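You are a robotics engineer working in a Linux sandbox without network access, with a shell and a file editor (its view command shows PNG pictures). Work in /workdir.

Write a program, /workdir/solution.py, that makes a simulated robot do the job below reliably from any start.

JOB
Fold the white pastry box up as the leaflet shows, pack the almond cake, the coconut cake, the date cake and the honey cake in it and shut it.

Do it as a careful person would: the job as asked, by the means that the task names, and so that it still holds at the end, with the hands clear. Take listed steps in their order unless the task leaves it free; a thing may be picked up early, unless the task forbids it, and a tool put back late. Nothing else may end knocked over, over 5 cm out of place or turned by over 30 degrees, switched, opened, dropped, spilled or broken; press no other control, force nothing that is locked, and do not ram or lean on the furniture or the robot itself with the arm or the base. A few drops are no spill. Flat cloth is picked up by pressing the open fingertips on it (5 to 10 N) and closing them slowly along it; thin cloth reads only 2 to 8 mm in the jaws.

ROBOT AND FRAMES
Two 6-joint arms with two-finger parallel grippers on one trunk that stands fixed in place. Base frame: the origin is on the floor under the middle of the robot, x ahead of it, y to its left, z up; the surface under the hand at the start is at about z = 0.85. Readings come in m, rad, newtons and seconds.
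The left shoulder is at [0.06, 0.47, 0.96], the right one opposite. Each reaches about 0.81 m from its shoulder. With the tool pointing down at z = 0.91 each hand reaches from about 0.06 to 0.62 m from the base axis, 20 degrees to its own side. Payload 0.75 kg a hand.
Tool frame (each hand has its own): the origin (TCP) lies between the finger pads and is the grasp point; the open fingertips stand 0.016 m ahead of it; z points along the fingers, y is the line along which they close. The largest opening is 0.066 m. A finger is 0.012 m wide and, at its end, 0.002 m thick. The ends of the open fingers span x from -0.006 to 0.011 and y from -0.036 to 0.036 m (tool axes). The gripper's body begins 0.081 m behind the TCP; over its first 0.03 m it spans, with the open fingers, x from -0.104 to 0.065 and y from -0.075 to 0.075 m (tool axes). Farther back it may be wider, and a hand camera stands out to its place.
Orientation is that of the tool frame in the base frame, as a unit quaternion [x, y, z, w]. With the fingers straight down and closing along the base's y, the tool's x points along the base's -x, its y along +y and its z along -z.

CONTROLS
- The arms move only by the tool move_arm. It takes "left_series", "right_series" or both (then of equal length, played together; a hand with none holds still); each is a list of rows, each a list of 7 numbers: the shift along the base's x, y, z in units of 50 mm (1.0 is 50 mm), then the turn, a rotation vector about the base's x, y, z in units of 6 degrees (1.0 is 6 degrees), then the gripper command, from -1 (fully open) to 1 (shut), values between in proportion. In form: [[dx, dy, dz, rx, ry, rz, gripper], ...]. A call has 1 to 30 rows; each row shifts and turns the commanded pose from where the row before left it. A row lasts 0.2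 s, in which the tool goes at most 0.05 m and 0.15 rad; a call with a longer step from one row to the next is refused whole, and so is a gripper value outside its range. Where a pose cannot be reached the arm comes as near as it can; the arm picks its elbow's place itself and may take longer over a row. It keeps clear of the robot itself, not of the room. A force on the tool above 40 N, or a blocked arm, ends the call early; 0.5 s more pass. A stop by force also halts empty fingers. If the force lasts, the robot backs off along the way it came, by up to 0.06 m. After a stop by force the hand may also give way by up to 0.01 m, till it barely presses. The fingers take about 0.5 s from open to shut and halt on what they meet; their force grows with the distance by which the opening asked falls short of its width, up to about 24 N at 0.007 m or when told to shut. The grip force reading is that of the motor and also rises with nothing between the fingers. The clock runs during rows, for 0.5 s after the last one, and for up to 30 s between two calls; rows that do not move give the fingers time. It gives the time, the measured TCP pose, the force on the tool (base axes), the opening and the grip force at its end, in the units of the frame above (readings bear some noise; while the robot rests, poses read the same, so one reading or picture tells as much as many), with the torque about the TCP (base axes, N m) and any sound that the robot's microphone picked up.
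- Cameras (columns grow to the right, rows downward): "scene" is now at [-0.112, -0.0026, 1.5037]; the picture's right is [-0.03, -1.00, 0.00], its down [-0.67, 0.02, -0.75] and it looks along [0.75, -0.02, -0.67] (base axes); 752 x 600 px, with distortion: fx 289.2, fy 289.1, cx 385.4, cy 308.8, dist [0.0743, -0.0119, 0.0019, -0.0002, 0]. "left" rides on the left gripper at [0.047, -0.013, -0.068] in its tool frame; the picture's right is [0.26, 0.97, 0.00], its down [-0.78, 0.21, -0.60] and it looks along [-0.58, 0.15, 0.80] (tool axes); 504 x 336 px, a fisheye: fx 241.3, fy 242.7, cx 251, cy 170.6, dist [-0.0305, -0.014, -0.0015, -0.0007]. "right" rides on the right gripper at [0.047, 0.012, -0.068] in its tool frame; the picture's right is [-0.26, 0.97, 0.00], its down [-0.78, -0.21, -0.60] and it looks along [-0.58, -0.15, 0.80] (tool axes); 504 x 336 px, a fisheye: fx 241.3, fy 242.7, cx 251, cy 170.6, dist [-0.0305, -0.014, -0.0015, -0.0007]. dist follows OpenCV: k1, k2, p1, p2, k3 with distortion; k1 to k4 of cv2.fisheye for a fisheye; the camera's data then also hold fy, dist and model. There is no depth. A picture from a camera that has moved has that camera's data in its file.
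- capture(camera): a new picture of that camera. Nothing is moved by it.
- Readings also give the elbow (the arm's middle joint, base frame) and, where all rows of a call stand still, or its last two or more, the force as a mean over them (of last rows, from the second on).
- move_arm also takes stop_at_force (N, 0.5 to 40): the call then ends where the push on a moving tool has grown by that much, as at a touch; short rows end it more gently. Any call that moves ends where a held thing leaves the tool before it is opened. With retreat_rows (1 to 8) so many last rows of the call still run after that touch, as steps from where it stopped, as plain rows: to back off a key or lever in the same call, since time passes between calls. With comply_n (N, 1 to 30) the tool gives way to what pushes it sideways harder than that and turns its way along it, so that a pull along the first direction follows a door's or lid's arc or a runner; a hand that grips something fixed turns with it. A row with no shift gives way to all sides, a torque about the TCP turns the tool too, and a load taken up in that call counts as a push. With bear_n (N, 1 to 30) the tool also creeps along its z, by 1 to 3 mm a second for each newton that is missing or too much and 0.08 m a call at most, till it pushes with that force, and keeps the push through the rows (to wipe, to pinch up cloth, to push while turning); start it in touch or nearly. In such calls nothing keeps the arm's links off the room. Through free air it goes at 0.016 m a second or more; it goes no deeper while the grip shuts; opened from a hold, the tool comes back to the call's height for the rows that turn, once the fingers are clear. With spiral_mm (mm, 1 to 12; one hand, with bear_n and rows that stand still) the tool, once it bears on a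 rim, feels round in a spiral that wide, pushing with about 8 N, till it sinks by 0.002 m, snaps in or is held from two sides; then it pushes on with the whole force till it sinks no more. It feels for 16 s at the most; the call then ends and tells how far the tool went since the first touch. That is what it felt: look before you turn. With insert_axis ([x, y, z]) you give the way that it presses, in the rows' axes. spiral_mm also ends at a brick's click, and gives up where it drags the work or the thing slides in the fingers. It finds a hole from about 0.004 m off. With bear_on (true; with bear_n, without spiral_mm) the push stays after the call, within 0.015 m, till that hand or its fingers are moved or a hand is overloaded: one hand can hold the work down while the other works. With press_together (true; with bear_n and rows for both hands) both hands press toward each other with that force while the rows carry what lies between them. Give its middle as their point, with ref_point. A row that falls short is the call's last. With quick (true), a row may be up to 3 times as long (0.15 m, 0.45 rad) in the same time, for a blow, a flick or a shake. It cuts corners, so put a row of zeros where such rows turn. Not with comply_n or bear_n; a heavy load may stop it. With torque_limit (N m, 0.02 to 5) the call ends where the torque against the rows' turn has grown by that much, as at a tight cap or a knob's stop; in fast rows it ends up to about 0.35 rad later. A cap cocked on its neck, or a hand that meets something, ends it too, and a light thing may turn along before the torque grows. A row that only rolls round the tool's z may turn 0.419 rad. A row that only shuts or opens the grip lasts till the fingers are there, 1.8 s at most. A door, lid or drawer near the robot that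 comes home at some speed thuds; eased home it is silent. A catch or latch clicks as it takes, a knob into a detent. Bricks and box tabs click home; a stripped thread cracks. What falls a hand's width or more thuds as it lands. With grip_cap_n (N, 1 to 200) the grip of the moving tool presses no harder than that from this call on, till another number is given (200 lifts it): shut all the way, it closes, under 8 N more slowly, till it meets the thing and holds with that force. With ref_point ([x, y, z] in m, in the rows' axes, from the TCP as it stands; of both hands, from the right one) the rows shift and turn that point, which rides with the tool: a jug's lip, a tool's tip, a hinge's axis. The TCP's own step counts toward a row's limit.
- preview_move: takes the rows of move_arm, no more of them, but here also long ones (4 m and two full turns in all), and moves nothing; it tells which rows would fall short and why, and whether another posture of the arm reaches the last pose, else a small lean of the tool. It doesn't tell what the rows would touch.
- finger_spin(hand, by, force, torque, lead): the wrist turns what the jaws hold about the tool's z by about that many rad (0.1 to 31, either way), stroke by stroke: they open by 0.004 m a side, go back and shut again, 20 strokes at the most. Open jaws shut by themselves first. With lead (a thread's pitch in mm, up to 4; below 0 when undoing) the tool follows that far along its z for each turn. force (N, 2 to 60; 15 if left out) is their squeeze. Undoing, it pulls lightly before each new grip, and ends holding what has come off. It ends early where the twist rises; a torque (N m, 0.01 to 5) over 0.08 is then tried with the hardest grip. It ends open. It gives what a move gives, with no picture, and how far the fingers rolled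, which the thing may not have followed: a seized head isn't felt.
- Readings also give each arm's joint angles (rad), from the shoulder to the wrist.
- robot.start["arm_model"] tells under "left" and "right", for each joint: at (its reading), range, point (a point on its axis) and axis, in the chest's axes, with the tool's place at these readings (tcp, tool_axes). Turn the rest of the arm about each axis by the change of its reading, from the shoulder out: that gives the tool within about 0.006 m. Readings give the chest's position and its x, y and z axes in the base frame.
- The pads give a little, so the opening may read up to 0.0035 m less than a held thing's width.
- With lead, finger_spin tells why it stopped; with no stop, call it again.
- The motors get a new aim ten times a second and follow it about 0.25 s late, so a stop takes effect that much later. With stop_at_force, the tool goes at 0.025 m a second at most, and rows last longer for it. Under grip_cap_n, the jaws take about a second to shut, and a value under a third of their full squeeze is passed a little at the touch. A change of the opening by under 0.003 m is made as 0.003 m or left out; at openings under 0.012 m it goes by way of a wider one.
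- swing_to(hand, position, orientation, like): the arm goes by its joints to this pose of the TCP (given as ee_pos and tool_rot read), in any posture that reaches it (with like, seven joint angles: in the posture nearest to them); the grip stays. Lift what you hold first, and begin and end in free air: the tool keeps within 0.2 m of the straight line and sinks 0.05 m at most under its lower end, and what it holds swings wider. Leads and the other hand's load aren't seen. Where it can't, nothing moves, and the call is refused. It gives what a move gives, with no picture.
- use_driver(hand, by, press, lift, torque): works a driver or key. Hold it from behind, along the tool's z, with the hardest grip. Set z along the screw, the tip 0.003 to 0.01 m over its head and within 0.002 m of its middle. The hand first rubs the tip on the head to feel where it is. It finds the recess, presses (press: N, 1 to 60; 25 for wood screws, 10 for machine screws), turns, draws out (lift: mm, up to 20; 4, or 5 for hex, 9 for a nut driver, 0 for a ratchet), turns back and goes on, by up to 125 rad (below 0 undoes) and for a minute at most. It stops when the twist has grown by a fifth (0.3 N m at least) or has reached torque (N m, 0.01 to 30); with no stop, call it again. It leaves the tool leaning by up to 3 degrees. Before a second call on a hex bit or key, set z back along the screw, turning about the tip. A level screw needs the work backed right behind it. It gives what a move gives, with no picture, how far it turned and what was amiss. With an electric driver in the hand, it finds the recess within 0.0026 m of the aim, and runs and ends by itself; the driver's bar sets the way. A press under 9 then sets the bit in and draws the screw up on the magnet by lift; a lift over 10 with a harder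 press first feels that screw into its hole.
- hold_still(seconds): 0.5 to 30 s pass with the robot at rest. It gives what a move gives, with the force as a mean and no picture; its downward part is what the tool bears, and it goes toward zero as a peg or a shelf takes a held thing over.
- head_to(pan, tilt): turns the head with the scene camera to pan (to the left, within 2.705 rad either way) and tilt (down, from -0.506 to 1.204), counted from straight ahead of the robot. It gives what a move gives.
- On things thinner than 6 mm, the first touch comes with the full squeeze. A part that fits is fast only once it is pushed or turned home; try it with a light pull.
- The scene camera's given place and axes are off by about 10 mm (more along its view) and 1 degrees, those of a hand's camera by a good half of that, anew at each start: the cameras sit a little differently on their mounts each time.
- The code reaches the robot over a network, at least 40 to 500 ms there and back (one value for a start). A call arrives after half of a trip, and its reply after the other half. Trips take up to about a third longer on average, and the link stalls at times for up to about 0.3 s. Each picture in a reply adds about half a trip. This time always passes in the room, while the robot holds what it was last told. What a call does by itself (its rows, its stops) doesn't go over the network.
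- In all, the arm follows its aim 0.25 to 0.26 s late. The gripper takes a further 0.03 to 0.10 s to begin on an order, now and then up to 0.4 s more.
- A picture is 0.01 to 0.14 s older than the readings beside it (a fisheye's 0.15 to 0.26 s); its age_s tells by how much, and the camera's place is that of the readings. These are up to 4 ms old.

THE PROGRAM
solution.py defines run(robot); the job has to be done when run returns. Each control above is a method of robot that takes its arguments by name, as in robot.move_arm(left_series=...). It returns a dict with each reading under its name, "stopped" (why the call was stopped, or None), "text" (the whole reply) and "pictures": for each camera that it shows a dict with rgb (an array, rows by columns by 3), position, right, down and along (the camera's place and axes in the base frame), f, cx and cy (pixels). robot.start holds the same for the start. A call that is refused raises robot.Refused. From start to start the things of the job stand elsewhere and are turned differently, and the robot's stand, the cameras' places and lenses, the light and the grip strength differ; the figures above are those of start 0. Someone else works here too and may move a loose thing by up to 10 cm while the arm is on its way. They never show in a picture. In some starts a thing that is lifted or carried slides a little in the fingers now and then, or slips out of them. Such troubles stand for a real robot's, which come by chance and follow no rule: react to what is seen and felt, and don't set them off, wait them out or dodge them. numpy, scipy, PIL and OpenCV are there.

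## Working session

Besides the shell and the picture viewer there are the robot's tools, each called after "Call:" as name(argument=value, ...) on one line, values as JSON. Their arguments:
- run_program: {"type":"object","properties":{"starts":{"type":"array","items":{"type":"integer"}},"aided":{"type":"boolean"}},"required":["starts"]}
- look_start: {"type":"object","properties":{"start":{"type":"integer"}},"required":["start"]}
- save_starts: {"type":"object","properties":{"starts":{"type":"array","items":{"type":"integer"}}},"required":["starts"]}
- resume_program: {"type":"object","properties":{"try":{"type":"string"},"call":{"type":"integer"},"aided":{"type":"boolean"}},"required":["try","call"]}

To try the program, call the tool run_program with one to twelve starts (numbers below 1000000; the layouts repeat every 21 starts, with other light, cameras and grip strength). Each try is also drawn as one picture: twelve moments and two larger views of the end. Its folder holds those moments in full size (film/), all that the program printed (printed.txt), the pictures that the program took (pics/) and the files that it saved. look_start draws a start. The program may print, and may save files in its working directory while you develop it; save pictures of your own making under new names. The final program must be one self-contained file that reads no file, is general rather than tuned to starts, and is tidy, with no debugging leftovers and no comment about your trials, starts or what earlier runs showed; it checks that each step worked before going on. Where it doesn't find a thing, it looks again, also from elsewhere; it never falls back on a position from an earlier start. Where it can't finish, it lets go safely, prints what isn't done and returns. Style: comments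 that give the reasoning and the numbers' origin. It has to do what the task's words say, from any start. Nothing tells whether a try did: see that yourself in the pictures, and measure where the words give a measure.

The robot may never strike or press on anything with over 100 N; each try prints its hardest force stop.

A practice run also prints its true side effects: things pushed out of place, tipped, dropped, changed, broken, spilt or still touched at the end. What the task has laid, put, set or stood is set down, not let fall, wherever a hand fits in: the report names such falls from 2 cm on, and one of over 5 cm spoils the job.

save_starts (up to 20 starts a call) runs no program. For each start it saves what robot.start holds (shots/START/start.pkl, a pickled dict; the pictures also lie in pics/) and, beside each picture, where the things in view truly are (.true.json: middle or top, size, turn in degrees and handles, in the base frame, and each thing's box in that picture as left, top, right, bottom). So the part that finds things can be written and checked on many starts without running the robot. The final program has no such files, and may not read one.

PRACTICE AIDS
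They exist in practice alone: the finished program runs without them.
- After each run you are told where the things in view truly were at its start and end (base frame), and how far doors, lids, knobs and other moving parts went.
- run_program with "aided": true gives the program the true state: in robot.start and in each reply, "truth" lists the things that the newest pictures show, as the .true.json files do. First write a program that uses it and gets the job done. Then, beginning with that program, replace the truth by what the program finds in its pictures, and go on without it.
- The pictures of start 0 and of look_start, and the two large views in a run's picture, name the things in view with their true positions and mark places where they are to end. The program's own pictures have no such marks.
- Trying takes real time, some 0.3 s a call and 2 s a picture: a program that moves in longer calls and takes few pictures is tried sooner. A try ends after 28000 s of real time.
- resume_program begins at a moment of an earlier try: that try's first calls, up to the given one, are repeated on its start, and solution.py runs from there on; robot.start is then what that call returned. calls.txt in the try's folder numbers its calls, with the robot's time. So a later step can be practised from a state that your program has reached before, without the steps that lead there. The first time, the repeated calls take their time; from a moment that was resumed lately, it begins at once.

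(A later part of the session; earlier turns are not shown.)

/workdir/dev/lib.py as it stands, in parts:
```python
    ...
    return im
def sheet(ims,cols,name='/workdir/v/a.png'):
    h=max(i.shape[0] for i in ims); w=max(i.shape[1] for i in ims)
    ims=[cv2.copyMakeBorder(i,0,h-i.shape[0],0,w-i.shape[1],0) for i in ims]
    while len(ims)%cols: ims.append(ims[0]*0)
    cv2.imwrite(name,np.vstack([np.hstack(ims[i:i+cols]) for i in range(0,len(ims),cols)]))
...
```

Call:
run_program(starts=[0,21,42,63,84], aided=true)

```text
start 0: the program ran to its end; ended at 59 s after 41 calls; force stops 0; side effects: none; picture: runs/009_start0/film.png
truly, at the start (base frame, m): white pastry box middle [0.41, 0.189, 0.851], turned -94.0 degrees; almond cake middle [0.371, -0.217, 0.864], turned -14.0 degrees; white pastry box inside top [0.412, 0.189, 0.853], turned -94.0 degrees; coconut cake middle [0.443, -0.173, 0.864], turned -104.0 degrees; date cake middle [0.327, -0.145, 0.863], turned -104.0 degrees; honey cake middle [0.399, -0.101, 0.863], turned -14.0 degrees; white pastry box right front ear middle [0.301, 0.088, 0.851], turned to -0.0 degrees (shut 90.0, open 0.0); cake salver middle [0.385, -0.159, 0.853], turned -59.0 degrees; white pastry box wall top middle [0.285, 0.198, 0.851], turned to -0.0 degrees (shut 90.0, open 0.0); white pastry box inner wall middle [0.26, 0.2, 0.851], turned to -0.0 degrees (shut 90.0, open 0.0); white pastry box front wall middle [0.311, 0.196, 0.851], turned to -0.0 degrees (shut 90.0, open 0.0); white pastry box right side middle [0.402, 0.08, 0.851], turned to 0.0 degrees (shut 90.0, open 0.0); white pastry box left front ear middle [0.316, 0.305, 0.851], turned to -0.0 degrees (shut 90.0, open 0.0);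 white pastry box right back ear middle [0.5, 0.073, 0.851], turned to 0.0 degrees (shut 90.0, open 0.0); white pastry box left side middle [0.418, 0.298, 0.851], turned to 0.0 degrees (shut 90.0, open 0.0); white pastry box back wall middle [0.509, 0.182, 0.851], turned to -0.0 degrees (shut 90.0, open 0.0)
truly, at the end (base frame, m): white pastry box middle [0.41, 0.19, 0.851], turned -94.0 degrees; almond cake middle [0.371, -0.217, 0.864], turned -14.0 degrees; white pastry box inside top [0.412, 0.19, 0.853], turned -94.0 degrees; coconut cake middle [0.443, -0.173, 0.864], turned -104.0 degrees; date cake middle [0.327, -0.145, 0.863], turned -104.0 degrees; honey cake middle [0.399, -0.101, 0.863], turned -14.0 degrees; white pastry box right side middle [0.402, 0.081, 0.852], turned to 0.0 degrees (shut 90.0, open 0.0); white pastry box front wall middle [0.311, 0.197, 0.852], turned to 0.0 degrees (shut 90.0, open 0.0); white pastry box back wall middle [0.509, 0.182, 0.851], turned to 0.0 degrees (shut 90.0, open 0.0); white pastry box left side middle [0.418, 0.299, 0.852], turned to 0.2 degrees (shut 90.0, open 0.0); white pastry box wall top middle [0.286, 0.199, 0.852], turned to -0.0 degrees (shut 90.0, open 0.0); white pastry box right front ear middle [0.301, 0.089, 0.852], turned to 0.0 degrees (shut 90.0, open 0.0); white pastry box right back ear middle [0.501, 0.074, 0.852], turned to 0.0 degrees (shut 90.0, open 0.0); white pastry box left back ear middle [0.517, 0.291, 0.852], turned to 0.2 degrees (shut 90.0, open 0.0); white pastry box inner wall middle [0.26, 0.201, 0.852], turned to -0.0 degrees (shut 90.0, open 0.0); white pastry box left front ear middle [0.317, 0.306, 0.852], turned to 0.0 degrees (shut 90.0, open 0.0)
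truly, parts that move: white pastry box right front ear turns from 90 (shut) to 0 (open) degrees: -0 at the start, -0 to -0 on the way, 0 at the end; white pastry box wall top turns from 90 (shut) to 0 (open) degrees: -0 at the start, -0 to -0 on the way, -0 at the end; white pastry box inner wall turns from 90 (shut) to 0 (open) degrees: -0 at the start, -0 to -0 on the way, -0 at the end; white pastry box front wall turns from 90 (shut) to 0 (open) degrees: -0 at the start, -0 to -0 on the way, 0 at the end; white pastry box right side turns from 90 (shut) to 0 (open) degrees: 0 at the start, 0 to 0 on the way, 0 at the end; white pastry box left front ear turns from 90 (shut) to 0 (open) degrees: -0 at the start, -0 to -0 on the way, 0 at the end; white pastry box right back ear turns from 90 (shut) to 0 (open) degrees: 0 at the start, 0 to 0 on the way, 0 at the end; white pastry box left side turns from 90 (shut) to 0 (open) degrees: 0 at the start, 0 to 0.2 on the way, 0.2 at the end

start 21: the program ran to its end; ended at 54 s after 41 calls; force stops 0; side effects: none; picture: runs/009_start21/film.png
truly, at the start (base frame, m): white pastry box middle [0.41, 0.189, 0.851], turned -94.0 degrees; almond cake middle [0.371, -0.217, 0.864], turned -14.0 degrees; white pastry box inside top [0.412, 0.189, 0.853], turned -94.0 degrees; coconut cake middle [0.443, -0.173, 0.864], turned -104.0 degrees; date cake middle [0.327, -0.145, 0.863], turned -104.0 degrees; honey cake middle [0.399, -0.101, 0.863], turned -14.0 degrees; cake salver middle [0.385, -0.159, 0.853], turned -59.0 degrees; white pastry box right front ear middle [0.301, 0.088, 0.851], turned to -0.0 degrees (shut 90.0, open 0.0); white pastry box wall top middle [0.285, 0.198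, 0.851], turned to -0.0 degrees (shut 90.0, open 0.0); white pastry box inner wall middle [0.26, 0.2, 0.851], turned to -0.0 degrees (shut 90.0, open 0.0); white pastry box front wall middle [0.311, 0.196, 0.851], turned to -0.0 degrees (shut 90.0, open 0.0); white pastry box right side middle [0.402, 0.08, 0.851], turned to 0.0 degrees (shut 90.0, open 0.0); white pastry box left front ear middle [0.316, 0.305, 0.851], turned to -0.0 degrees (shut 90.0, open 0.0); white pastry box right back ear middle [0.5, 0.073, 0.851], turned to 0.0 degrees (shut 90.0, open 0.0); white pastry box left side middle [0.418, 0.298, 0.851], turned to 0.0 degrees (shut 90.0, open 0.0); white pastry box back wall middle [0.509, 0.182, 0.851], turned to -0.0 degrees (shut 90.0, open 0.0)
truly, at the end (base frame, m): white pastry box middle [0.409, 0.183, 0.851], turned -96.0 degrees; almond cake middle [0.371, -0.217, 0.864], turned -14.0 degrees; white pastry box inside top [0.41, 0.183, 0.853], turned -96.0 degrees; coconut cake middle [0.443, -0.173, 0.864], turned -104.0 degrees; date cake middle [0.327, -0.145, 0.863], turned -104.0 degrees; honey cake middle [0.399, -0.101, 0.863], turned -14.0 degrees; white pastry box right side middle [0.398, 0.075, 0.852], turned to 0.2 degrees (shut 90.0, open 0.0); white pastry box front wall middle [0.31, 0.193, 0.852], turned to 0.1 degrees (shut 90.0, open 0.0); white pastry box back wall middle [0.508, 0.174, 0.852], turned to 0.1 degrees (shut 90.0, open 0.0); white pastry box left side middle [0.419, 0.292, 0.852], turned to 0.5 degrees (shut 90.0, open 0.0); white pastry box wall top middle [0.284, 0.196, 0.852], turned to 0.1 degrees (shut 90.0, open 0.0); white pastry box right front ear middle [0.297, 0.085, 0.852], turned to 0.9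 degrees (shut 90.0, open 0.0); white pastry box right back ear middle [0.496, 0.065, 0.852], turned to 0.6 degrees (shut 90.0, open 0.0); white pastry box inner wall middle [0.259, 0.198, 0.852], turned to 0.1 degrees (shut 90.0, open 0.0); white pastry box left back ear middle [0.518, 0.282, 0.852], turned to 0.0 degrees (shut 90.0, open 0.0); white pastry box left front ear middle [0.318, 0.302, 0.852], turned to -0.0 degrees (shut 90.0, open 0.0)
truly, parts that move: white pastry box right front ear turns from 90 (shut) to 0 (open) degrees: -0 at the start, -0 to 0.9 on the way, 0.9 at the end; white pastry box wall top turns from 90 (shut) to 0 (open) degrees: -0 at the start, -0 to 0.1 on the way, 0.1 at the end; white pastry box inner wall turns from 90 (shut) to 0 (open) degrees: -0 at the start, -0 to 0.1 on the way, 0.1 at the end; white pastry box front wall turns from 90 (shut) to 0 (open) degrees: -0 at the start, -0 to 0.2 on the way, 0.1 at the end; white pastry box right side turns from 90 (shut) to 0 (open) degrees: 0 at the start, 0 to 0.2 on the way, 0.2 at the end; white pastry box left front ear turns from 90 (shut) to 0 (open) degrees: -0 at the start, -0 to -0 on the way, -0 at the end; white pastry box right back ear turns from 90 (shut) to 0 (open) degrees: 0 at the start, 0 to 0.6 on the way, 0.6 at the end; white pastry box left side turns from 90 (shut) to 0 (open) degrees: 0 at the start, 0 to 4.5 on the way, 0.5 at the end

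start 42: the program ran to its end; ended at 49 s after 36 calls; force stops 0; side effects: none; picture: runs/009_start42/film.png
truly, at the start (base frame, m): white pastry box middle [0.41, 0.189, 0.851], turned -94.0 degrees; almond cake middle [0.371, -0.217, 0.864], turned -14.0 degrees; white pastry box inside top [0.412, 0.189, 0.853], turned -94.0 degrees; coconut cake middle [0.443, -0.173, 0.864], turned -104.0 degrees; date cake middle [0.327, -0.145, 0.863], turned -104.0 degrees; honey cake middle [0.399, -0.101, 0.863], turned -14.0 degrees; white pastry box right front ear middle [0.301, 0.088, 0.851], turned to -0.0 degrees (shut 90.0, open 0.0); cake salver middle [0.385, -0.159, 0.853], turned -59.0 degrees; white pastry box wall top middle [0.285, 0.198, 0.851], turned to -0.0 degrees (shut 90.0, open 0.0); white pastry box inner wall middle [0.26, 0.2, 0.851], turned to -0.0 degrees (shut 90.0, open 0.0); white pastry box front wall middle [0.311, 0.196, 0.851], turned to -0.0 degrees (shut 90.0, open 0.0); white pastry box right side middle [0.402, 0.08, 0.851], turned to 0.0 degrees (shut 90.0, open 0.0); white pastry box left front ear middle [0.316, 0.305, 0.851], turned to -0.0 degrees (shut 90.0, open 0.0); white pastry box right back ear middle [0.5, 0.073, 0.851], turned to 0.0 degrees (shut 90.0, open 0.0); white pastry box left side middle [0.418, 0.298, 0.851], turned to 0.0 degrees (shut 90.0, open 0.0); white pastry box back wall middle [0.509, 0.182, 0.851], turned to -0.0 degrees (shut 90.0, open 0.0)
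truly, at the end (base frame, m): white pastry box middle [0.41, 0.181, 0.851], turned -93.0 degrees; almond cake middle [0.371, -0.217, 0.864], turned -14.0 degrees; white pastry box inside top [0.412, 0.181, 0.853], turned -93.0 degrees; date cake middle [0.327, -0.145, 0.863], turned -104.0 degrees; honey cake middle [0.399, -0.101, 0.863], turned -14.0 degrees; white pastry box front wall middle [0.311, 0.186, 0.852], turned to 0.0 degrees (shut 90.0, open 0.0); white pastry box back wall middle [0.509, 0.175, 0.851], turned to 0.0 degrees (shut 90.0, open 0.0); white pastry box left side middle [0.416, 0.29, 0.852], turned to 0.0 degrees (shut 90.0, open 0.0); white pastry box right side middle [0.404, 0.072, 0.852], turned to 0.0 degrees (shut 90.0, open 0.0); white pastry box wall top middle [0.285, 0.188, 0.852], turned to -0.0 degrees (shut 90.0, open 0.0); white pastry box right front ear middle [0.303, 0.077, 0.852], turned to 0.0 degrees (shut 90.0, open 0.0); white pastry box inner wall middle [0.26, 0.189, 0.852], turned to -0.0 degrees (shut 90.0, open 0.0); white pastry box left back ear middle [0.515, 0.284, 0.852], turned to 0.0 degrees (shut 90.0, open 0.0); white pastry box left front ear middle [0.314, 0.295, 0.852], turned to 0.0 degrees (shut 90.0, open 0.0); white pastry box right back ear middle [0.503, 0.067, 0.852], turned to 0.0 degrees (shut 90.0, open 0.0); white pastry box lid middle [0.603, 0.17, 0.851], turned to 0.0 degrees (shut 90.0, open 0.0)
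truly, parts that move: white pastry box right front ear turns from 90 (shut) to 0 (open) degrees: -0 at the start, -0 to -0 on the way, 0 at the end; white pastry box wall top turns from 90 (shut) to 0 (open) degrees: -0 at the start, -0 to -0 on the way, -0 at the end; white pastry box inner wall turns from 90 (shut) to 0 (open) degrees: -0 at the start, -0 to -0 on the way, -0 at the end; white pastry box front wall turns from 90 (shut) to 0 (open) degrees: -0 at the start, -0 to -0 on the way, 0 at the end; white pastry box right side turns from 90 (shut) to 0 (open) degrees: 0 at the start, 0 to 0 on the way, 0 at the end; white pastry box left front ear turns from 90 (shut) to 0 (open) degrees: -0 at the start, -0 to -0 on the way, 0 at the end; white pastry box right back ear turns from 90 (shut) to 0 (open) degrees: 0 at the start, 0 to 0 on the way, 0 at the end; white pastry box left side turns from 90 (shut) to 0 (open) degrees: 0 at the start, 0 to 0 on the way, 0 at the end

start 63: the program ran to its end; ended at 61 s after 36 calls; force stops 0; side effects: none; picture: runs/009_start63/film.png
truly, at the start (base frame, m): white pastry box middle [0.41, 0.189, 0.851], turned -94.0 degrees; almond cake middle [0.371, -0.217, 0.864], turned -14.0 degrees; white pastry box inside top [0.412, 0.189, 0.853], turned -94.0 degrees; coconut cake middle [0.443, -0.173, 0.864], turned -104.0 degrees; date cake middle [0.327, -0.145, 0.863], turned -104.0 degrees; honey cake middle [0.399, -0.101, 0.863], turned -14.0 degrees; white pastry box right front ear middle [0.301, 0.088, 0.851], turned to -0.0 degrees (shut 90.0, open 0.0); white pastry box front wall middle [0.311, 0.196, 0.851], turned to -0.0 degrees (shut 90.0, open 0.0); white pastry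 box wall top middle [0.285, 0.198, 0.851], turned to -0.0 degrees (shut 90.0, open 0.0); white pastry box inner wall middle [0.26, 0.2, 0.851], turned to -0.0 degrees (shut 90.0, open 0.0); white pastry box right side middle [0.402, 0.08, 0.851], turned to 0.0 degrees (shut 90.0, open 0.0); white pastry box left front ear middle [0.316, 0.305, 0.851], turned to -0.0 degrees (shut 90.0, open 0.0); white pastry box left side middle [0.418, 0.298, 0.851], turned to 0.0 degrees (shut 90.0, open 0.0); white pastry box right back ear middle [0.5, 0.073, 0.851], turned to 0.0 degrees (shut 90.0, open 0.0); white pastry box back wall middle [0.509, 0.182, 0.851], turned to -0.0 degrees (shut 90.0, open 0.0); cake salver middle [0.385, -0.159, 0.853], turned -59.0 degrees
truly, at the end (base frame, m): white pastry box middle [0.409, 0.178, 0.851], turned -93.0 degrees; almond cake middle [0.371, -0.217, 0.864], turned -14.0 degrees; white pastry box inside top [0.411, 0.178, 0.853], turned -93.0 degrees; date cake middle [0.327, -0.145, 0.863], turned -104.0 degrees; honey cake middle [0.399, -0.101, 0.863], turned -14.0 degrees; white pastry box front wall middle [0.31, 0.183, 0.852], turned to 0.0 degrees (shut 90.0, open 0.0); white pastry box back wall middle [0.508, 0.172, 0.852], turned to 0.0 degrees (shut 90.0, open 0.0); white pastry box left side middle [0.416, 0.287, 0.852], turned to 0.1 degrees (shut 90.0, open 0.0); white pastry box right side middle [0.403, 0.069, 0.852], turned to 0.0 degrees (shut 90.0, open 0.0); white pastry box wall top middle [0.284, 0.185, 0.852], turned to -0.0 degrees (shut 90.0, open 0.0); white pastry box inner wall middle [0.259, 0.186, 0.852], turned to -0.0 degrees (shut 90.0, open 0.0); white pastry box left front ear middle [0.314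, 0.292, 0.852], turned to 0.0 degrees (shut 90.0, open 0.0); white pastry box right front ear middle [0.302, 0.075, 0.852], turned to -0.0 degrees (shut 90.0, open 0.0); white pastry box left back ear middle [0.514, 0.281, 0.852], turned to 0.0 degrees (shut 90.0, open 0.0); white pastry box right back ear middle [0.502, 0.063, 0.852], turned to 0.0 degrees (shut 90.0, open 0.0); white pastry box lid middle [0.602, 0.167, 0.852], turned to -0.0 degrees (shut 90.0, open 0.0)
truly, parts that move: white pastry box right front ear turns from 90 (shut) to 0 (open) degrees: -0 at the start, -0 to -0 on the way, -0 at the end; white pastry box front wall turns from 90 (shut) to 0 (open) degrees: -0 at the start, -0 to -0 on the way, 0 at the end; white pastry box wall top turns from 90 (shut) to 0 (open) degrees: -0 at the start, -0 to -0 on the way, -0 at the end; white pastry box inner wall turns from 90 (shut) to 0 (open) degrees: -0 at the start, -0 to -0 on the way, -0 at the end; white pastry box right side turns from 90 (shut) to 0 (open) degrees: 0 at the start, 0 to 0 on the way, 0 at the end; white pastry box left front ear turns from 90 (shut) to 0 (open) degrees: -0 at the start, -0 to -0 on the way, 0 at the end; white pastry box left side turns from 90 (shut) to 0 (open) degrees: 0 at the start, 0 to 0.1 on the way, 0.1 at the end; white pastry box right back ear turns from 90 (shut) to 0 (open) degrees: 0 at the start, 0 to 0 on the way, 0 at the end

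start 84: the program ran to its end; ended at 51 s after 37 calls; force stops 0; side effects: none; picture: runs/009_start84/film.png
truly, at the start (base frame, m): white pastry box middle [0.41, 0.189, 0.851], turned -94.0 degrees; almond cake middle [0.371, -0.217, 0.864], turned -14.0 degrees; white pastry box inside top [0.412, 0.189, 0.853], turned -94.0 degrees; coconut cake middle [0.443, -0.173, 0.864], turned -104.0 degrees; date cake middle [0.327, -0.145, 0.863], turned -104.0 degrees; honey cake middle [0.399, -0.101, 0.863], turned -14.0 degrees; white pastry box front wall middle [0.311, 0.196, 0.851], turned to -0.0 degrees (shut 90.0, open 0.0); white pastry box wall top middle [0.285, 0.198, 0.851], turned to -0.0 degrees (shut 90.0, open 0.0); cake salver middle [0.385, -0.159, 0.853], turned -59.0 degrees; white pastry box inner wall middle [0.26, 0.2, 0.851], turned to -0.0 degrees (shut 90.0, open 0.0); white pastry box right front ear middle [0.301, 0.088, 0.851], turned to -0.0 degrees (shut 90.0, open 0.0); white pastry box right side middle [0.402, 0.08, 0.851], turned to 0.0 degrees (shut 90.0, open 0.0); white pastry box left front ear middle [0.316, 0.305, 0.851], turned to -0.0 degrees (shut 90.0, open 0.0); white pastry box left side middle [0.418, 0.298, 0.851], turned to 0.0 degrees (shut 90.0, open 0.0); white pastry box back wall middle [0.509, 0.182, 0.851], turned to -0.0 degrees (shut 90.0, open 0.0); white pastry box right back ear middle [0.5, 0.073, 0.851], turned to 0.0 degrees (shut 90.0, open 0.0)
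truly, at the end (base frame, m): white pastry box middle [0.382, 0.162, 0.851], turned -93.0 degrees; almond cake middle [0.371, -0.217, 0.864], turned -14.0 degrees; white pastry box inside top [0.384, 0.162, 0.853], turned -93.0 degrees; coconut cake middle [0.443, -0.173, 0.864], turned -104.0 degrees; date cake middle [0.327, -0.145, 0.863], turned -104.0 degrees; honey cake middle [0.399, -0.101, 0.863], turned -14.0 degrees; white pastry box front wall middle [0.283, 0.167, 0.852], turned to 0.3 degrees (shut 90.0, open 0.0); white pastry box right side middle [0.377, 0.053, 0.852], turned to 0.2 degrees (shut 90.0, open 0.0); white pastry box back wall middle [0.481, 0.157, 0.851], turned to 0.0 degrees (shut 90.0, open 0.0); white pastry box wall top middle [0.257, 0.168, 0.852], turned to -0.0 degrees (shut 90.0, open 0.0); white pastry box left side middle [0.387, 0.271, 0.852], turned to 0.1 degrees (shut 90.0, open 0.0); white pastry box inner wall middle [0.232, 0.169, 0.852], turned to -0.1 degrees (shut 90.0, open 0.0); white pastry box right front ear middle [0.275, 0.058, 0.852], turned to 0.1 degrees (shut 90.0, open 0.0); white pastry box left front ear middle [0.286, 0.276, 0.852], turned to -0.0 degrees (shut 90.0, open 0.0); white pastry box right back ear middle [0.476, 0.049, 0.852], turned to 0.2 degrees (shut 90.0, open 0.0); white pastry box left back ear middle [0.486, 0.266, 0.852], turned to 0.2 degrees (shut 90.0, open 0.0)
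truly, parts that move: white pastry box front wall turns from 90 (shut) to 0 (open) degrees: -0 at the start, -0 to 0.3 on the way, 0.3 at the end; white pastry box wall top turns from 90 (shut) to 0 (open) degrees: -0 at the start, -0 to -0 on the way, -0 at the end; white pastry box inner wall turns from 90 (shut) to 0 (open) degrees: -0 at the start, -0.1 to -0 on the way, -0.1 at the end; white pastry box right front ear turns from 90 (shut) to 0 (open) degrees: -0 at the start, -0 to 0.1 on the way, 0.1 at the end; white pastry box right side turns from 90 (shut) to 0 (open) degrees: 0 at the start, 0 to 0.2 on the way, 0.2 at the end; white pastry box left front ear turns from 90 (shut) to 0 (open) degrees: -0 at the start, -0 to -0 on the way, -0 at the end; white pastry box left side turns from 90 (shut) to 0 (open) degrees: 0 at the start, 0 to 0.1 on the way, 0.1 at the end; white pastry box back wall turns from 90 (shut) to 0 (open) degrees: -0 at the start, -0 to -0 on the way, 0 at the end
```

```bash
cd /workdir; for d in runs/009*; do echo == $d; cat $d/out.txt; done
```

```text
== runs/009_start0
[1 t=2] a tip [-50.6 -37.8 136.2] off [-0.6  2.2 -3.8] F [3.8 5.4 0.3] op 66.0 gf 0.1 box 410,189,-94  
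[1 t=2] a tip [200.7 -51.7 120. ] off [ 0.7 -1.7 -0. ] F [ 6.2 -2.8 -2.4] op 66.0 gf 0.0 box 410,189,-94  
[2 t=2] see left  match 0.85 est [410.  189.1 -94. ]  box 410,189,-94  
[3 t=2] see right  match 0.91 est [410.  189.1 -94. ]  box 410,189,-94  
[4 t=6] a tip [-109.3  -31.2   50.4] off [ 0.7 -1.2  0.4] F [0.9 0.8 2.1] op 66.0 gf 0.0 box 410,189,-94  
[4 t=6] a tip [100.6 -19.6  72.7] off [0.6 0.4 2.7] F [1.1 0.4 1.9] op 66.0 gf 0.1 box 410,189,-94  
[5 t=6] see left  match 0.81 est [410.  189.2 -94.1]  box 410,189,-94  
[6 t=6] see right  match 0.79 est [410.  189.3 -94.2]  box 410,189,-94  
[7 t=8] over tip [-105.3   -1.9    8.8] off [ 2.7 -1.9 -0.6] F [-1.1 -6.2  0.6] op 66.0 gf 0.0 box 410,189,-94  
[8 t=8] see left  match 0.82 est [410.  189.4 -94.2]  box 410,189,-94  
[9 t=10] down tip [-106.9   -0.5    4.8] off [ 1.1 -0.5  3.4] F [2.2 1.6 9.2] op 65.7 gf 0.0 box 410,189,-94  
[10 t=12] pinch tip [-111.1   -0.4    4.3] off [-3.1 -0.4  2.9] F [-0.6 -0.7  8.1] op 49.2 gf 1.8 box 410,191,-94  
[12 t=14] lean 4 tip [-110.7    0.     6.1] off [-2.6  0.   3. ] F [-3.6 -6.2  5.4] op 48.2 gf 0.0 box 410,191,-94  
[13 t=15] lean 8 tip [-110.7    0.4    8.1] off [-2.8  0.4  3.2] F [-3.4 -6.7  6.9] op 47.9 gf 0.0 box 410,191,-94  
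[14 t=16] lean 14 tip [-109.1    0.9   10.7] off [-1.5  0.9  3.2] F [-4.8 -6.5  8.2] op 44.6 gf 0.1 box 410,192,-94  
[16 t=18] lean 22 tip [-108.2    1.3   14.2] off [-1.5  1.3  3.3] F [-4.1 -3.6  5.2] op 44.6 gf 0.0 box 410,192,-94  
[17 t=20] lean 30 tip [-106.8    1.5   17.7] off [-1.6  1.5  3.7] F [-3.5 -3.3  5. ] op 44.6 gf 0.1 box 410,192,-94  
[18 t=21] lean 40 tip [-104.3    2.    21.8] off [-1.4  2.   4. ] F [-4.4 -3.9  5.4] op 44.6 gf 0.0 box 410,192,-94  
[20 t=23] lean 50 tip [-100.7    2.4   25.3] off [-0.6  2.4  4.4] F [-4.7 -5.2  6.9] op 43.9 gf 0.1 box 410,192,-94  
[21 t=25] opened tip [-105.1    3.1   33.1] off [-5.1  3.1 12.1] F [-5.4 -3.8  7.2] op 64.4 gf 0.1 box 411,190,-94  
[22 t=26] free tip [-99.2  -1.4  87.7] off [ 0.8 -1.4 -3.2] F [-0.5 -1.7 -3. ] op 66.0 gf 0.1 box 410,190,-94  
[23 t=29] free tip [-135.4    1.6   83.1] off [-2.7  1.6  3.1] F [0.9 2.1 1.9] op 66.0 gf 0.0 box 410,190,-94  
[24 t=30] over tip [18.5  2.3 26. ] off [-1.5  2.3  1. ] F [ 9.6 -4.1  0.3] op 0.0 gf 18.1 box 410,190,-94  
[25 t=32] hold tip [18.8  0.8  9.2] off [-1.2  0.8  4.2] F [ 0.9 -1.7 13. ] op 0.0 gf 16.8 box 410,190,-94  
[26 t=33] beside tip [-135.1   -0.7   14. ] off [-2.4 -0.7 -2. ] F [0.5 1.2 1.4] op 39.9 gf 0.2 box 410,190,-94  
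[27 t=35] arc 45 tip [-94.4  -0.2  38.1] off [-0.2 -0.2  1.2] F [-0.3 -0.8 -3.1] op 39.9 gf 0.1 box 410,190,-94  
[28 t=36] released tip [-101.2   -1.3   26.9] off [ 0.8 -1.3  2.4] F [-0.2  1.1  1.2] op 39.9 gf 0.1 box 410,190,-94  
[29 t=37] arc 60 tip [-86.4  -0.3  44.3] off [ 0.7 -0.3  1.9] F [ 0.2 -2.  -2.3] op 39.9 gf 0.0 box 410,190,-94  
[30 t=38] released tip [-101.5   -0.3   28.4] off [ 0.5 -0.3  3.9] F [0.7 1.5 1.5] op 39.9 gf 0.1 box 410,190,-94  
[31 t=41] arc 90 tip [-70.4  -1.1  48.1] off [-0.3 -1.1  1.3] F [-0.2 -2.8 -2. ] op 39.9 gf 0.0 box 410,190,-94  
[32 t=42] released tip [-100.     0.1   33.2] off [-0.5  0.1  3.3] F [1.6 0.7 3.2] op 39.9 gf 0.0 box 410,190,-94  
[33 t=45] arc 110 tip [-57.6  -0.1  48.4] off [ 0.9 -0.1  3.6] F [-1.  -5.5  0.5] op 39.9 gf 0.0 box 410,190,-94  
[35 t=47] released tip [-91.1  -1.6  39.7] off [ 0.9 -1.6  0.7] F [ 0.7  6.1 -1.9] op 39.9 gf 0.1 box 410,190,-94  
[36 t=50] arc 130 tip [-46.    0.5  42.7] off [2.3 0.5 3.8] F [-2.4 -5.8 -0.1] op 39.9 gf 0.2 box 410,190,-94  
[37 t=51] released tip [-80.    0.2  48. ] off [1.7 0.2 3.1] F [ 1.1  6.8 -0.3] op 39.9 gf 0.1 box 410,190,-94  
[38 t=57] later box 410,190,-94  
[41 t=59] end box 410,190,-94  
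== runs/009_start21
[1 t=2] a tip [-49.4 -38.3 138.9] off [ 0.6  1.7 -1.1] F [ 0.3 -0.5  1.2] op 66.0 gf 0.1 box 410,189,-94  
[1 t=2] a tip [201.  -49.6 120.9] off [1.  0.4 0.9] F [0.4 0.4 2.3] op 66.0 gf 0.1 box 410,189,-94  
[2 t=2] see left  match 0.48 est [409.9 189.  -94. ]  box 410,189,-94  
[3 t=2] see right  match 0.87 est [410.  189.2 -94. ]  box 410,189,-94  
[4 t=5] a tip [-109.8  -31.4   49.8] off [ 0.2 -1.4 -0.2] F [1.4 0.9 2.5] op 66.0 gf 0.1 box 410,189,-94  
[4 t=5] a tip [100.2 -21.4  70.3] off [ 0.2 -1.4  0.3] F [0.4 1.1 1.3] op 66.0 gf 0.1 box 410,189,-94  
[5 t=5] see left  match 0.72 est [410.1 189.3 -94. ]  box 410,189,-94  
[6 t=5] see right  match 0.78 est [410.  189.2 -94.1]  box 410,189,-94  
[7 t=7] over tip [-107.9   -1.4    9.4] off [ 0.1 -1.4 -0. ] F [-1.3 -5.1  0.2] op 66.0 gf 0.2 box 410,189,-94  
[8 t=7] see left  match 0.54 est [409.9 189.4 -94.1]  box 410,189,-94  
[9 t=9] down tip [-107.9    0.     6.5] off [0.1 0.  5.1] F [ 0.9 -1.7 18.4] op 66.0 gf 0.1 box 410,189,-94  
[10 t=10] pinch tip [-110.2    0.8    6.3] off [-2.2  0.8  4.9] F [-1.6 -3.4 16.5] op 51.3 gf 6.0 box 411,194,-95 lbe=0 
[12 t=12] lean 4 tip [-110.     1.4    8.3] off [-0. -0. -0.] F [-3.9 -7.   3.4] op 50.0 gf 2.7 box 411,193,-95 lbe=0 ls=4 
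[13 t=13] lean 8 tip [-104.1    5.9    9.9] off [ 0. -0. -0.] F [-4.3 -8.7  7.2] op 48.3 gf 0.0 box 414,189,-95 lbe=0 ls=1 
[14 t=14] lean 14 tip [-101.2    7.6   12. ] off [-0.  0. -0.] F [-4.2 -4.9  9.1] op 44.9 gf 0.1 box 415,188,-95 lbe=0 ls=1 
[16 t=15] lean 22 tip [-100.2    7.8   15.5] off [0. 0. 0.] F [-1.3 -1.5  7.6] op 45.2 gf 0.0 box 415,188,-95 lbe=0 ls=1 
[17 t=17] lean 30 tip [-100.6    5.5   18.7] off [ 0.  0. -0.] F [ 1.3 -0.   9.1] op 44.9 gf 0.1 box 412,190,-95 lbe=0 ls=1 
[18 t=18] lean 40 tip [-99.7   3.   21.7] off [0. 0. 0.] F [ 0.5 -1.   9.5] op 41.5 gf 0.1 box 410,193,-95 lbe=0 ls=1 
[20 t=21] lean 50 tip [-98.6   2.3  25.6] off [0. 0. 0.] F [-1.2 -2.5 10.7] op 43.2 gf 0.0 box 409,194,-95 lbe=0 ls=1 
[21 t=22] opened tip [-104.2    2.7   32.7] off [-5.6  0.4  7.1] F [-6.4 -7.2 13.6] op 63.6 gf 0.0 box 410,194,-95 lbe=0 ls=1 
[22 t=23] free tip [-100.2    2.    89.2] off [-1.6 -0.3 -6.4] F [-0.9 -1.2 -3.5] op 66.0 gf 0.0 box 409,188,-95 tilt 1 bw=-1 lbe=0 ls=1 
[23 t=26] free tip [-134.8    0.2   83.7] off [-2.1  0.2  3.7] F [0.8 1.2 1.8] op 66.0 gf 0.1 box 409,183,-96 ls=1 rbe=1 rfe=1 
[24 t=27] over tip [19.3 -0.1 29.6] off [-0.7 -0.1  4.6] F [ 9.6 -4.6  1.1] op 0.0 gf 19.5 box 409,183,-96 ls=1 rbe=1 rfe=1 
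[25 t=29] hold tip [18.6 -1.   9.7] off [-1.4 -1.   4.7] F [-3.4  2.2  8.7] op 0.0 gf 19.7 box 409,183,-96 ls=1 rbe=1 rfe=1 
[26 t=30] beside tip [-134.4    0.9   17.8] off [-1.7  0.9  1.8] F [0.3 1.  3. ] op 40.1 gf 0.1 box 409,183,-96 ls=1 rbe=1 rfe=1 
[27 t=31] arc 45 tip [-92.7  -1.3  35.3] off [ 1.5 -1.3 -1.6] F [-0.4 -0.7 -3.4] op 40.1 gf 0.1 box 409,183,-96 ls=1 rbe=1 rfe=1 
[28 t=32] released tip [-101.1    0.2   25.7] off [1.  0.2 1.2] F [0.3 1.5 2. ] op 40.1 gf 0.1 box 409,183,-96 ls=1 rbe=1 rfe=1 
[29 t=34] arc 60 tip [-84.6  -1.4  41.7] off [ 2.5 -1.4 -0.6] F [-0.9 -0.7 -3.7] op 40.1 gf 0.1 box 409,183,-96 ls=1 rbe=1 rfe=1 
[30 t=34] released tip [-101.5   -0.3   25.4] off [ 0.6 -0.3  0.9] F [0.2 2.3 3.2] op 40.1 gf 0.0 box 409,183,-96 ls=1 rbe=1 rfe=1 
[31 t=37] arc 90 tip [-68.4  -0.7  46.4] off [ 1.7 -0.7 -0.4] F [-0.3 -3.  -1.8] op 40.1 gf 0.1 box 409,183,-96 ls=1 rbe=1 rfe=1 
[32 t=38] released tip [-99.4   0.9  31.3] off [0.2 0.9 1.4] F [0.4 2.2 2.1] op 40.1 gf 0.1 box 409,183,-96 ls=1 rbe=1 rfe=1 
[33 t=41] arc 110 tip [-55.   -0.5  46.8] off [ 3.5 -0.5  1.9] F [-0.1 -3.6  0.2] op 40.1 gf 0.0 box 409,183,-96 ls=1 rbe=1 rfe=1 
[35 t=42] released tip [-90.5  -2.   38.8] off [ 1.4 -2.  -0.1] F [ 0.1  4.  -0.3] op 40.1 gf 0.0 box 409,183,-96 ls=1 rbe=1 rfe=1 
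[36 t=45] arc 130 tip [-45.3  -1.4  39.3] off [ 3.  -1.4  0.4] F [-1.3 -5.9  0.6] op 40.1 gf 0.0 box 409,183,-96 ls=1 rbe=1 rfe=1 
[37 t=46] released tip [-80.5  -0.6  44.5] off [ 1.2 -0.6 -0.4] F [ 1.4  6.8 -2.2] op 40.1 gf 0.1 box 409,183,-96 ls=1 rbe=1 rfe=1 
[38 t=52] later box 409,183,-96 ls=0 rbe=1 rfe=1 
[41 t=53] end box 409,183,-96 ls=0 rbe=1 rfe=1 
== runs/009_start42
[1 t=3] a tip [-50.7 -39.3 138. ] off [-0.7  0.7 -2. ] F [4.5 5.  1.8] op 65.9 gf 0.3 box 410,189,-94  
[1 t=3] a tip [199.2 -50.5 121.1] off [-0.8 -0.5  1.1] F [ 6.9 -4.1 -1.6] op 65.9 gf 0.0 box 410,189,-94  
[2 t=3] see left  match 0.83 est [410. 189. -94.]  box 410,189,-94  
[3 t=3] see right  match 0.89 est [410. 189. -94.]  box 410,189,-94  
[4 t=6] a tip [-109.1  -30.6   50. ] off [ 0.9 -0.6  0. ] F [1.3 1.5 2.1] op 65.9 gf 0.0 box 410,189,-94  
[4 t=6] a tip [100.8 -21.   69.2] off [ 0.8 -1.  -0.8] F [ 2.2 -0.5  0.8] op 65.9 gf 0.1 box 410,189,-94  
[5 t=6] see left  match 0.79 est [410.  189.1 -94.1]  box 410,189,-94  
[6 t=6] see right  match 0.82 est [410.  189.2 -94.2]  box 410,189,-94  
[7 t=8] over tip [-1.267e+02 -1.000e-01  1.640e+01] off [-1.2 -0.1  0.5] F [0.7 0.8 1.2] op 30.1 gf 0.2 box 410,189,-94  
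[8 t=10] over tip [ 0.   0.2 28. ] off [0.  0.2 3. ] F [ 9.9 -5.6  0.6] op 0.0 gf 25.7 box 410,189,-94  
[9 t=11] hold tip [-1.3 -1.4  8.7] off [-1.3 -1.4  3.7] F [-1.6  0.5 11.9] op 0.0 gf 25.5 box 410,189,-94  
[10 t=11] see left  match 0.78 est [410.2 189.3 -94.3]  box 410,189,-94  
[11 t=13] down tip [-122.8   -0.2    7.1] off [ 0.7 -0.2  2.7] F [-1.9 -0.5 10.5] op 29.8 gf 0.0 box 410,189,-94  
[12 t=15] in tip [-118.6    1.     7.5] off [-1.1  1.   3.1] F [-7.1 -6.5  7.6] op 30.4 gf 0.3 box 410,189,-94  
[14 t=16] arc 3 tip [-109.3   -2.6    9.2] off [ 8.1 -2.6  2.5] F [-1.5 -1.8 -1.9] op 30.1 gf 0.7 box 410,181,-93  
[15 t=17] arc 6 tip [-109.7   -0.9    9.9] off [ 7.6 -0.9  0.9] F [ 0.7  2.1 -2.7] op 30.1 gf 0.0 box 410,181,-93  
[16 t=18] arc 10 tip [-110.8   -2.    13.1] off [ 6.3 -2.  -0.1] F [ 1.   6.3 -1.8] op 30.1 gf 0.0 box 410,181,-93  
[18 t=20] arc 15 tip [-109.3   -2.8   18.5] off [ 7.4 -2.8  0.2] F [ 1.3  5.4 -0.9] op 30.1 gf 0.0 box 410,181,-93  
[19 t=22] arc 22 tip [-112.2   -1.    25.7] off [ 3.7 -1.   0.5] F [0.6 1.2 2.1] op 30.1 gf 0.1 box 410,181,-93  
[20 t=23] arc 30 tip [-110.2   -0.8   33.2] off [ 4.1 -0.8  0.6] F [1.3 0.6 0.9] op 30.1 gf 0.1 box 410,181,-93  
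[22 t=25] arc 45 tip [-97.   -0.9  33.4] off [ 1.3 -0.9 -0.7] F [-0.  -1.1 -3. ] op 30.1 gf 0.0 box 410,181,-93  
[23 t=26] released tip [-105.     0.6   23.4] off [1.2 0.6 1.8] F [0.4 1.3 2.9] op 30.1 gf 0.0 box 410,181,-93  
[24 t=28] arc 60 tip [-90.1  -0.4  39.9] off [ 1.2 -0.4  0.4] F [ 0.1  1.  -2.7] op 30.1 gf 0.1 box 410,181,-93  
[25 t=29] released tip [-1.05e+02 -1.00e-01  2.28e+01] off [ 1.1 -0.1  1.2] F [0.5 1.3 2.9] op 30.1 gf 0.0 box 410,181,-93  
[26 t=31] arc 90 tip [-72.8  -1.3  43.4] off [ 1.4 -1.3 -0.6] F [-1.2 -2.4 -2.1] op 30.1 gf 0.1 box 410,181,-93  
[27 t=32] released tip [-102.6    0.2   27.8] off [1.  0.2 0.8] F [0.9 1.7 2.5] op 30.1 gf 0.0 box 410,181,-93  
[28 t=35] arc 110 tip [-60.4  -0.2  41.9] off [ 2.1 -0.2 -0. ] F [-1.9 -5.2  0.2] op 30.1 gf 0.1 box 410,181,-93  
[30 t=37] released tip [-95.8  -0.2  36.1] off [ 0.2 -0.2  0. ] F [0.9 2.9 0.9] op 30.1 gf 0.0 box 410,181,-93  
[31 t=40] arc 130 tip [-50.3   0.5  37.6] off [2.  0.5 1.6] F [-1.6 -3.6  0.6] op 30.1 gf 0.2 box 410,181,-93  
[32 t=41] released tip [-84.7   0.   41. ] off [ 1.2  0.  -0.9] F [ 0.5  5.8 -1.7] op 30.1 gf 0.0 box 410,181,-93  
[33 t=47] later box 410,181,-93  
[36 t=49] end box 410,181,-93  
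== runs/009_start63
[1 t=3] a tip [-53.  -40.  138.7] off [-3.   0.  -1.3] F [4.7 5.9 1.1] op 66.0 gf 0.0 box 410,189,-94  
[1 t=3] a tip [200.7 -50.1 120.5] off [ 0.7 -0.1  0.5] F [ 5.8 -3.4 -2. ] op 66.0 gf 0.2 box 410,189,-94  
[2 t=3] see left  match 0.82 est [410.2 189.1 -94. ]  box 410,189,-94  
[3 t=3] see right  match 0.91 est [410.1 189.1 -94. ]  box 410,189,-94  
[4 t=7] a tip [-108.4  -28.9   49.5] off [ 1.6  1.1 -0.5] F [1. 1. 2.] op 66.0 gf 0.0 box 410,189,-94  
[4 t=7] a tip [ 99.9 -19.5  70.4] off [-0.1  0.5  0.4] F [0.1 0.6 1.4] op 66.0 gf 0.1 box 410,189,-94  
[5 t=7] see left  match 0.82 est [410.2 189.1 -94. ]  box 410,189,-94  
[6 t=7] see right  match 0.69 est [410.1 189.2 -94.1]  box 410,189,-94  
[7 t=10] over tip [-119.1    0.7   14.3] off [ 1.1  0.7 -0.1] F [-0.7 -3.5  0.8] op 40.0 gf 0.1 box 410,189,-94  
[8 t=12] over tip [-2.4  0.5 29.7] off [-2.4  0.5  4.7] F [11.4 -5.4  1.3] op 0.0 gf 19.5 box 410,189,-94  
[9 t=14] hold tip [-1.7 -2.1  9.3] off [-1.7 -2.1  4.3] F [-7.6  2.6 11.7] op 0.0 gf 20.0 box 410,189,-94  
[10 t=14] see left  match 0.69 est [410.2 189.3 -94.2]  box 410,189,-94  
[11 t=17] down tip [-116.1    0.2    5.4] off [2.  0.2 2.5] F [-1.1  0.2  9.2] op 40.0 gf 0.0 box 410,189,-94  
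[12 t=18] in tip [-100.9   -2.6    5.7] off [11.3 -2.6  2.8] F [-2.7 -3.5  0.6] op 40.0 gf 0.4 box 410,179,-93  
[14 t=21] arc 3 tip [-100.8   -4.2    6.3] off [11.3 -4.2  1.1] F [-0.9 -1.9 -2.6] op 40.0 gf 0.1 box 409,179,-93  
[15 t=22] arc 6 tip [-100.7   -4.8    7.1] off [11.2 -4.8 -0.5] F [-1.1  0.6 -3.8] op 40.0 gf 0.3 box 409,179,-93  
[16 t=24] arc 10 tip [-99.7  -3.3  11.8] off [12.  -3.3 -0.3] F [ 2.1  6.1 -1.4] op 40.0 gf 0.1 box 409,178,-93  
[18 t=26] arc 15 tip [-99.8  -3.3  16.8] off [11.4 -3.3 -0.8] F [ 2.1  6.2 -0.9] op 40.0 gf 0.2 box 409,178,-93  
[19 t=28] arc 22 tip [-103.8   -2.8   25. ] off [ 6.5 -2.8 -0.2] F [ 0.7  6.7 -0.9] op 40.0 gf 0.1 box 409,178,-93  
[20 t=30] arc 30 tip [-102.3   -2.1   35.2] off [ 6.4 -2.1  1.7] F [0.3 2.4 1.3] op 40.0 gf 0.2 box 409,178,-93  
[22 t=32] arc 45 tip [-92.5  -1.7  36.4] off [ 1.6 -1.7 -0.6] F [-0.3  0.1 -3. ] op 40.0 gf 0.0 box 409,178,-93  
[23 t=33] released tip [-101.3    0.3   25.1] off [0.8 0.3 0.6] F [0.2 1.  2. ] op 40.0 gf 0.1 box 409,178,-93  
[24 t=35] arc 60 tip [-85.7  -1.6  41.7] off [ 1.4 -1.6 -0.6] F [-0.5 -1.6 -4. ] op 40.0 gf 0.1 box 409,178,-93  
[25 t=37] released tip [-100.4    0.2   26.1] off [1.7 0.2 1.6] F [0.6 0.6 1.5] op 40.0 gf 0.1 box 409,178,-93  
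[26 t=39] arc 90 tip [-68.1  -2.1  45.6] off [ 2.  -2.1 -1.3] F [-0.5 -1.9 -2.4] op 40.0 gf 0.1 box 409,178,-93  
[27 t=41] released tip [-97.1  -0.2  31.4] off [ 2.5 -0.2  1.5] F [0.6 1.4 2.5] op 40.0 gf 0.0 box 409,178,-93  
[28 t=44] arc 110 tip [-56.1  -0.2  45.6] off [ 2.3 -0.2  0.8] F [-1.7 -5.2  0.6] op 40.0 gf 0.0 box 409,178,-93  
[30 t=46] released tip [-90.9  -0.7  38.1] off [ 1.  -0.7 -0.8] F [ 0.2  5.  -1.1] op 40.0 gf 0.0 box 409,178,-93  
[31 t=50] arc 130 tip [-46.8  -0.7  39. ] off [ 1.4 -0.7  0.1] F [-1.3 -5.9  1.2] op 40.0 gf 0.1 box 409,178,-93  
[32 t=52] released tip [-80.8   0.1  44. ] off [ 0.9  0.1 -0.9] F [ 0.3  5.3 -1.7] op 40.0 gf 0.1 box 409,178,-93  
[33 t=58] later box 409,178,-93  
[36 t=60] end box 409,178,-93  
== runs/009_start84
[1 t=2] a tip [-51.4 -37.3 140.5] off [-1.4  2.7  0.5] F [ 0.4 -0.3  2.3] op 65.9 gf 0.2 box 410,189,-94  
[1 t=2] a tip [201.1 -48.8 119.5] off [ 1.1  1.2 -0.5] F [ 6.7 -3.6 -0.9] op 65.9 gf 0.1 box 410,189,-94  
[2 t=2] see left  match 0.72 est [410.3 189.  -93.9]  box 410,189,-94  
[3 t=2] see right  match 0.90 est [410.2 189.  -93.9]  box 410,189,-94  
[4 t=5] a tip [-110.8  -28.3   48.4] off [-0.8  1.7 -1.6] F [0.6 0.3 2.9] op 65.9 gf 0.1 box 410,189,-94  
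[4 t=5] a tip [ 99.3 -22.   72.5] off [-0.7 -2.   2.5] F [0.  0.8 2.3] op 65.9 gf 0.0 box 410,189,-94  
[5 t=5] see left  match 0.83 est [410.3 189.  -94. ]  box 410,189,-94  
[6 t=5] see right  match 0.79 est [410.2 189.  -94.1]  box 410,189,-94  
[9 t=10] down tip [ 1.2 -0.8  6.2] off [ 1.2 -0.8  3.4] F [ 1.7  3.  13.3] op 65.6 gf 0.0 box 410,189,-94  
[10 t=13] dragged tip [ 39.8 -45.8   6.4] off [-4.   6.2  3.6] F [1.6 7.  5.4] op 65.9 gf 0.0 box 375,162,-93  
[14 t=15] see left  match 0.60 est [373.8 162.2 -93.1]  box 374,162,-93  
[16 t=17] see right  match 0.70 est [373.9 162.5 -93.1]  box 374,162,-93  
[17 t=18] over tip [ 0.3 -2.5 25.9] off [ 0.3 -2.5  0.9] F [ 7.6 -3.7  0.9] op 0.0 gf 17.6 box 374,162,-93  
[18 t=20] hold tip [ 0.5 -1.5 12. ] off [ 0.5 -1.5  7. ] F [ 5.2 -3.8 17.1] op 0.0 gf 17.1 box 374,162,-93  
[20 t=22] below tip [  -0.9 -182.9  -10.1] off [-0.9 -0.9  1.9] F [ 0.9 -0.5  2.3] op 0.0 gf 15.2 box 374,162,-93  
[22 t=25] lift tip [   0.3 -166.8    9.6] off [ 0.3 -0.8 -0.4] F [-0.3 -0.9 -3.9] op 0.0 gf 15.6 box 382,162,-93  
[24 t=26] front 25 tip [  -0.  -141.8   27.5] off [-0.  -0.4  0. ] F [-4.6 -1.9 -0.7] op 0.0 gf 15.6 box 382,162,-93  
[25 t=27] released tip [   0.9 -138.7   12.2] off [0.9 1.3 0.2] F [0.7 0.8 2.4] op 0.0 gf 15.6 box 382,162,-93  
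[26 t=29] front 45 tip [  -1.2 -109.6   25.1] off [-1.2 -1.7 -0.4] F [-4.3 -2.5 -0.4] op 0.0 gf 16.2 box 382,162,-93  
[27 t=31] released tip [  -0.6 -140.    11.7] off [-0.6 -0.  -0.3] F [ 4.9  2.3 -0.9] op 0.0 gf 15.7 box 382,162,-93  
[28 t=33] front 70 tip [  0.1 -98.3  34. ] off [ 0.1 -0.6  1.3] F [-1.7 -1.  -2.5] op 0.0 gf 15.5 box 382,162,-93  
[29 t=34] released tip [   1.7 -138.9   14. ] off [1.7 1.1 2. ] F [1.3 0.7 2.7] op 0.0 gf 16.3 box 382,162,-93  
[30 t=37] front 90 tip [  0.7 -86.8  34.7] off [ 0.7 -1.1 -1.2] F [-4.2 -2.6  0.3] op 0.0 gf 15.5 box 382,162,-93  
[31 t=39] released tip [   1.1 -139.5   12.7] off [1.1 0.5 0.7] F [ 3.   2.1 -0.1] op 0.0 gf 15.8 box 382,162,-93  
[32 t=42] front 110 tip [ -0.6 -73.1  36.4] off [-0.6  0.1  1.6] F [-4.7 -4.8  0.1] op 0.0 gf 15.4 box 382,162,-93  
[33 t=44] released tip [-1.000e-01 -1.413e+02  1.170e+01] off [-0.1 -1.3 -0.3] F [ 4.9  2.7 -1.9] op 0.0 gf 16.1 box 382,162,-93  
[34 t=49] later box 382,162,-93  
[37 t=51] end box 382,162,-93  
```

```bash
cd /workdir; ls runs/009_start0/pics/*.png runs/009_start84/pics/*.png runs/009_start42/pics/*.png| xargs -n1 basename | tr '\n' ' '; cat > dev/pics.py <<'EOF'
import sys,glob,cv2,numpy as np
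# usage: pics.py cols scale run:idx[,idx][:x0,y0,x1,y1] ...   (idx = k-th picture taken by the program, or a file stem)
cols,scale=int(sys.argv[1]),float(sys.argv[2]); ims=[]
for a in sys.argv[3:]:
    p=a.split(':'); d=glob.glob(f'/workdir/runs/{p[0]}')[0]
    fs=[f for f in sorted(glob.glob(d+'/pics/*.png')) if '/000_' not in f]
    for i in p[1].split(','):
        if i[0]=='f': f=sorted(glob.glob(d+'/film/*.png'))[int(i[1:])]
        else: f=fs[int(i)] if i.lstrip('-').isdigit() else f'{d}/pics/{i}.png'
        im=cv2.imread(f)
        if len(p)>2: x0,y0,x1,y1=map(int,p[2].split(',')); im=im[y0:y1,x0:x1]
        im=cv2.resize(im,None,fx=scale,fy=scale,interpolation=cv2.INTER_CUBIC)
        cv2.putText(im,p[0][-7:]+' '+i+' '+f.split('/')[-1][:-4],(4,14),0,0.5,(0,255,0),1); ims.append(im)
h=max(i.shape[0] for i in ims); w=max(i.shape[1] for i in ims)
ims=[cv2.copyMakeBorder(i,0,h-i.shape[0],0,w-i.shape[1],0) for i in ims]
while len(ims)%cols: ims.append(ims[0]*0)
cv2.imwrite('/workdir/v/a.png',np.vstack([np.hstack(ims[i:i+cols]) for i in range(0,len(ims),cols)]))
EOF
python3 dev/pics.py 3 1.2 009_start0:5,6,7 009_start42:5,6 009_start84:7
```

```text
000_left.png 000_right.png 000_scene.png 002_left.png 003_right.png 006_left.png 007_right.png 009_left.png 013_left.png 017_right.png 022_right.png 041_left.png 048_left.png 050_scene.png 000_left.png 000_right.png 000_scene.png 002_left.png 003_right.png 006_left.png 007_right.png 011_left.png 015_left.png 020_left.png 024_left.png 034_left.png 041_left.png 043_scene.png 000_left.png 000_right.png 000_scene.png 002_left.png 003_right.png 006_left.png 007_right.png 014_scene.png 016_left.png 018_right.png 024_right.png 027_right.png 043_right.png 045_scene.png 
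```

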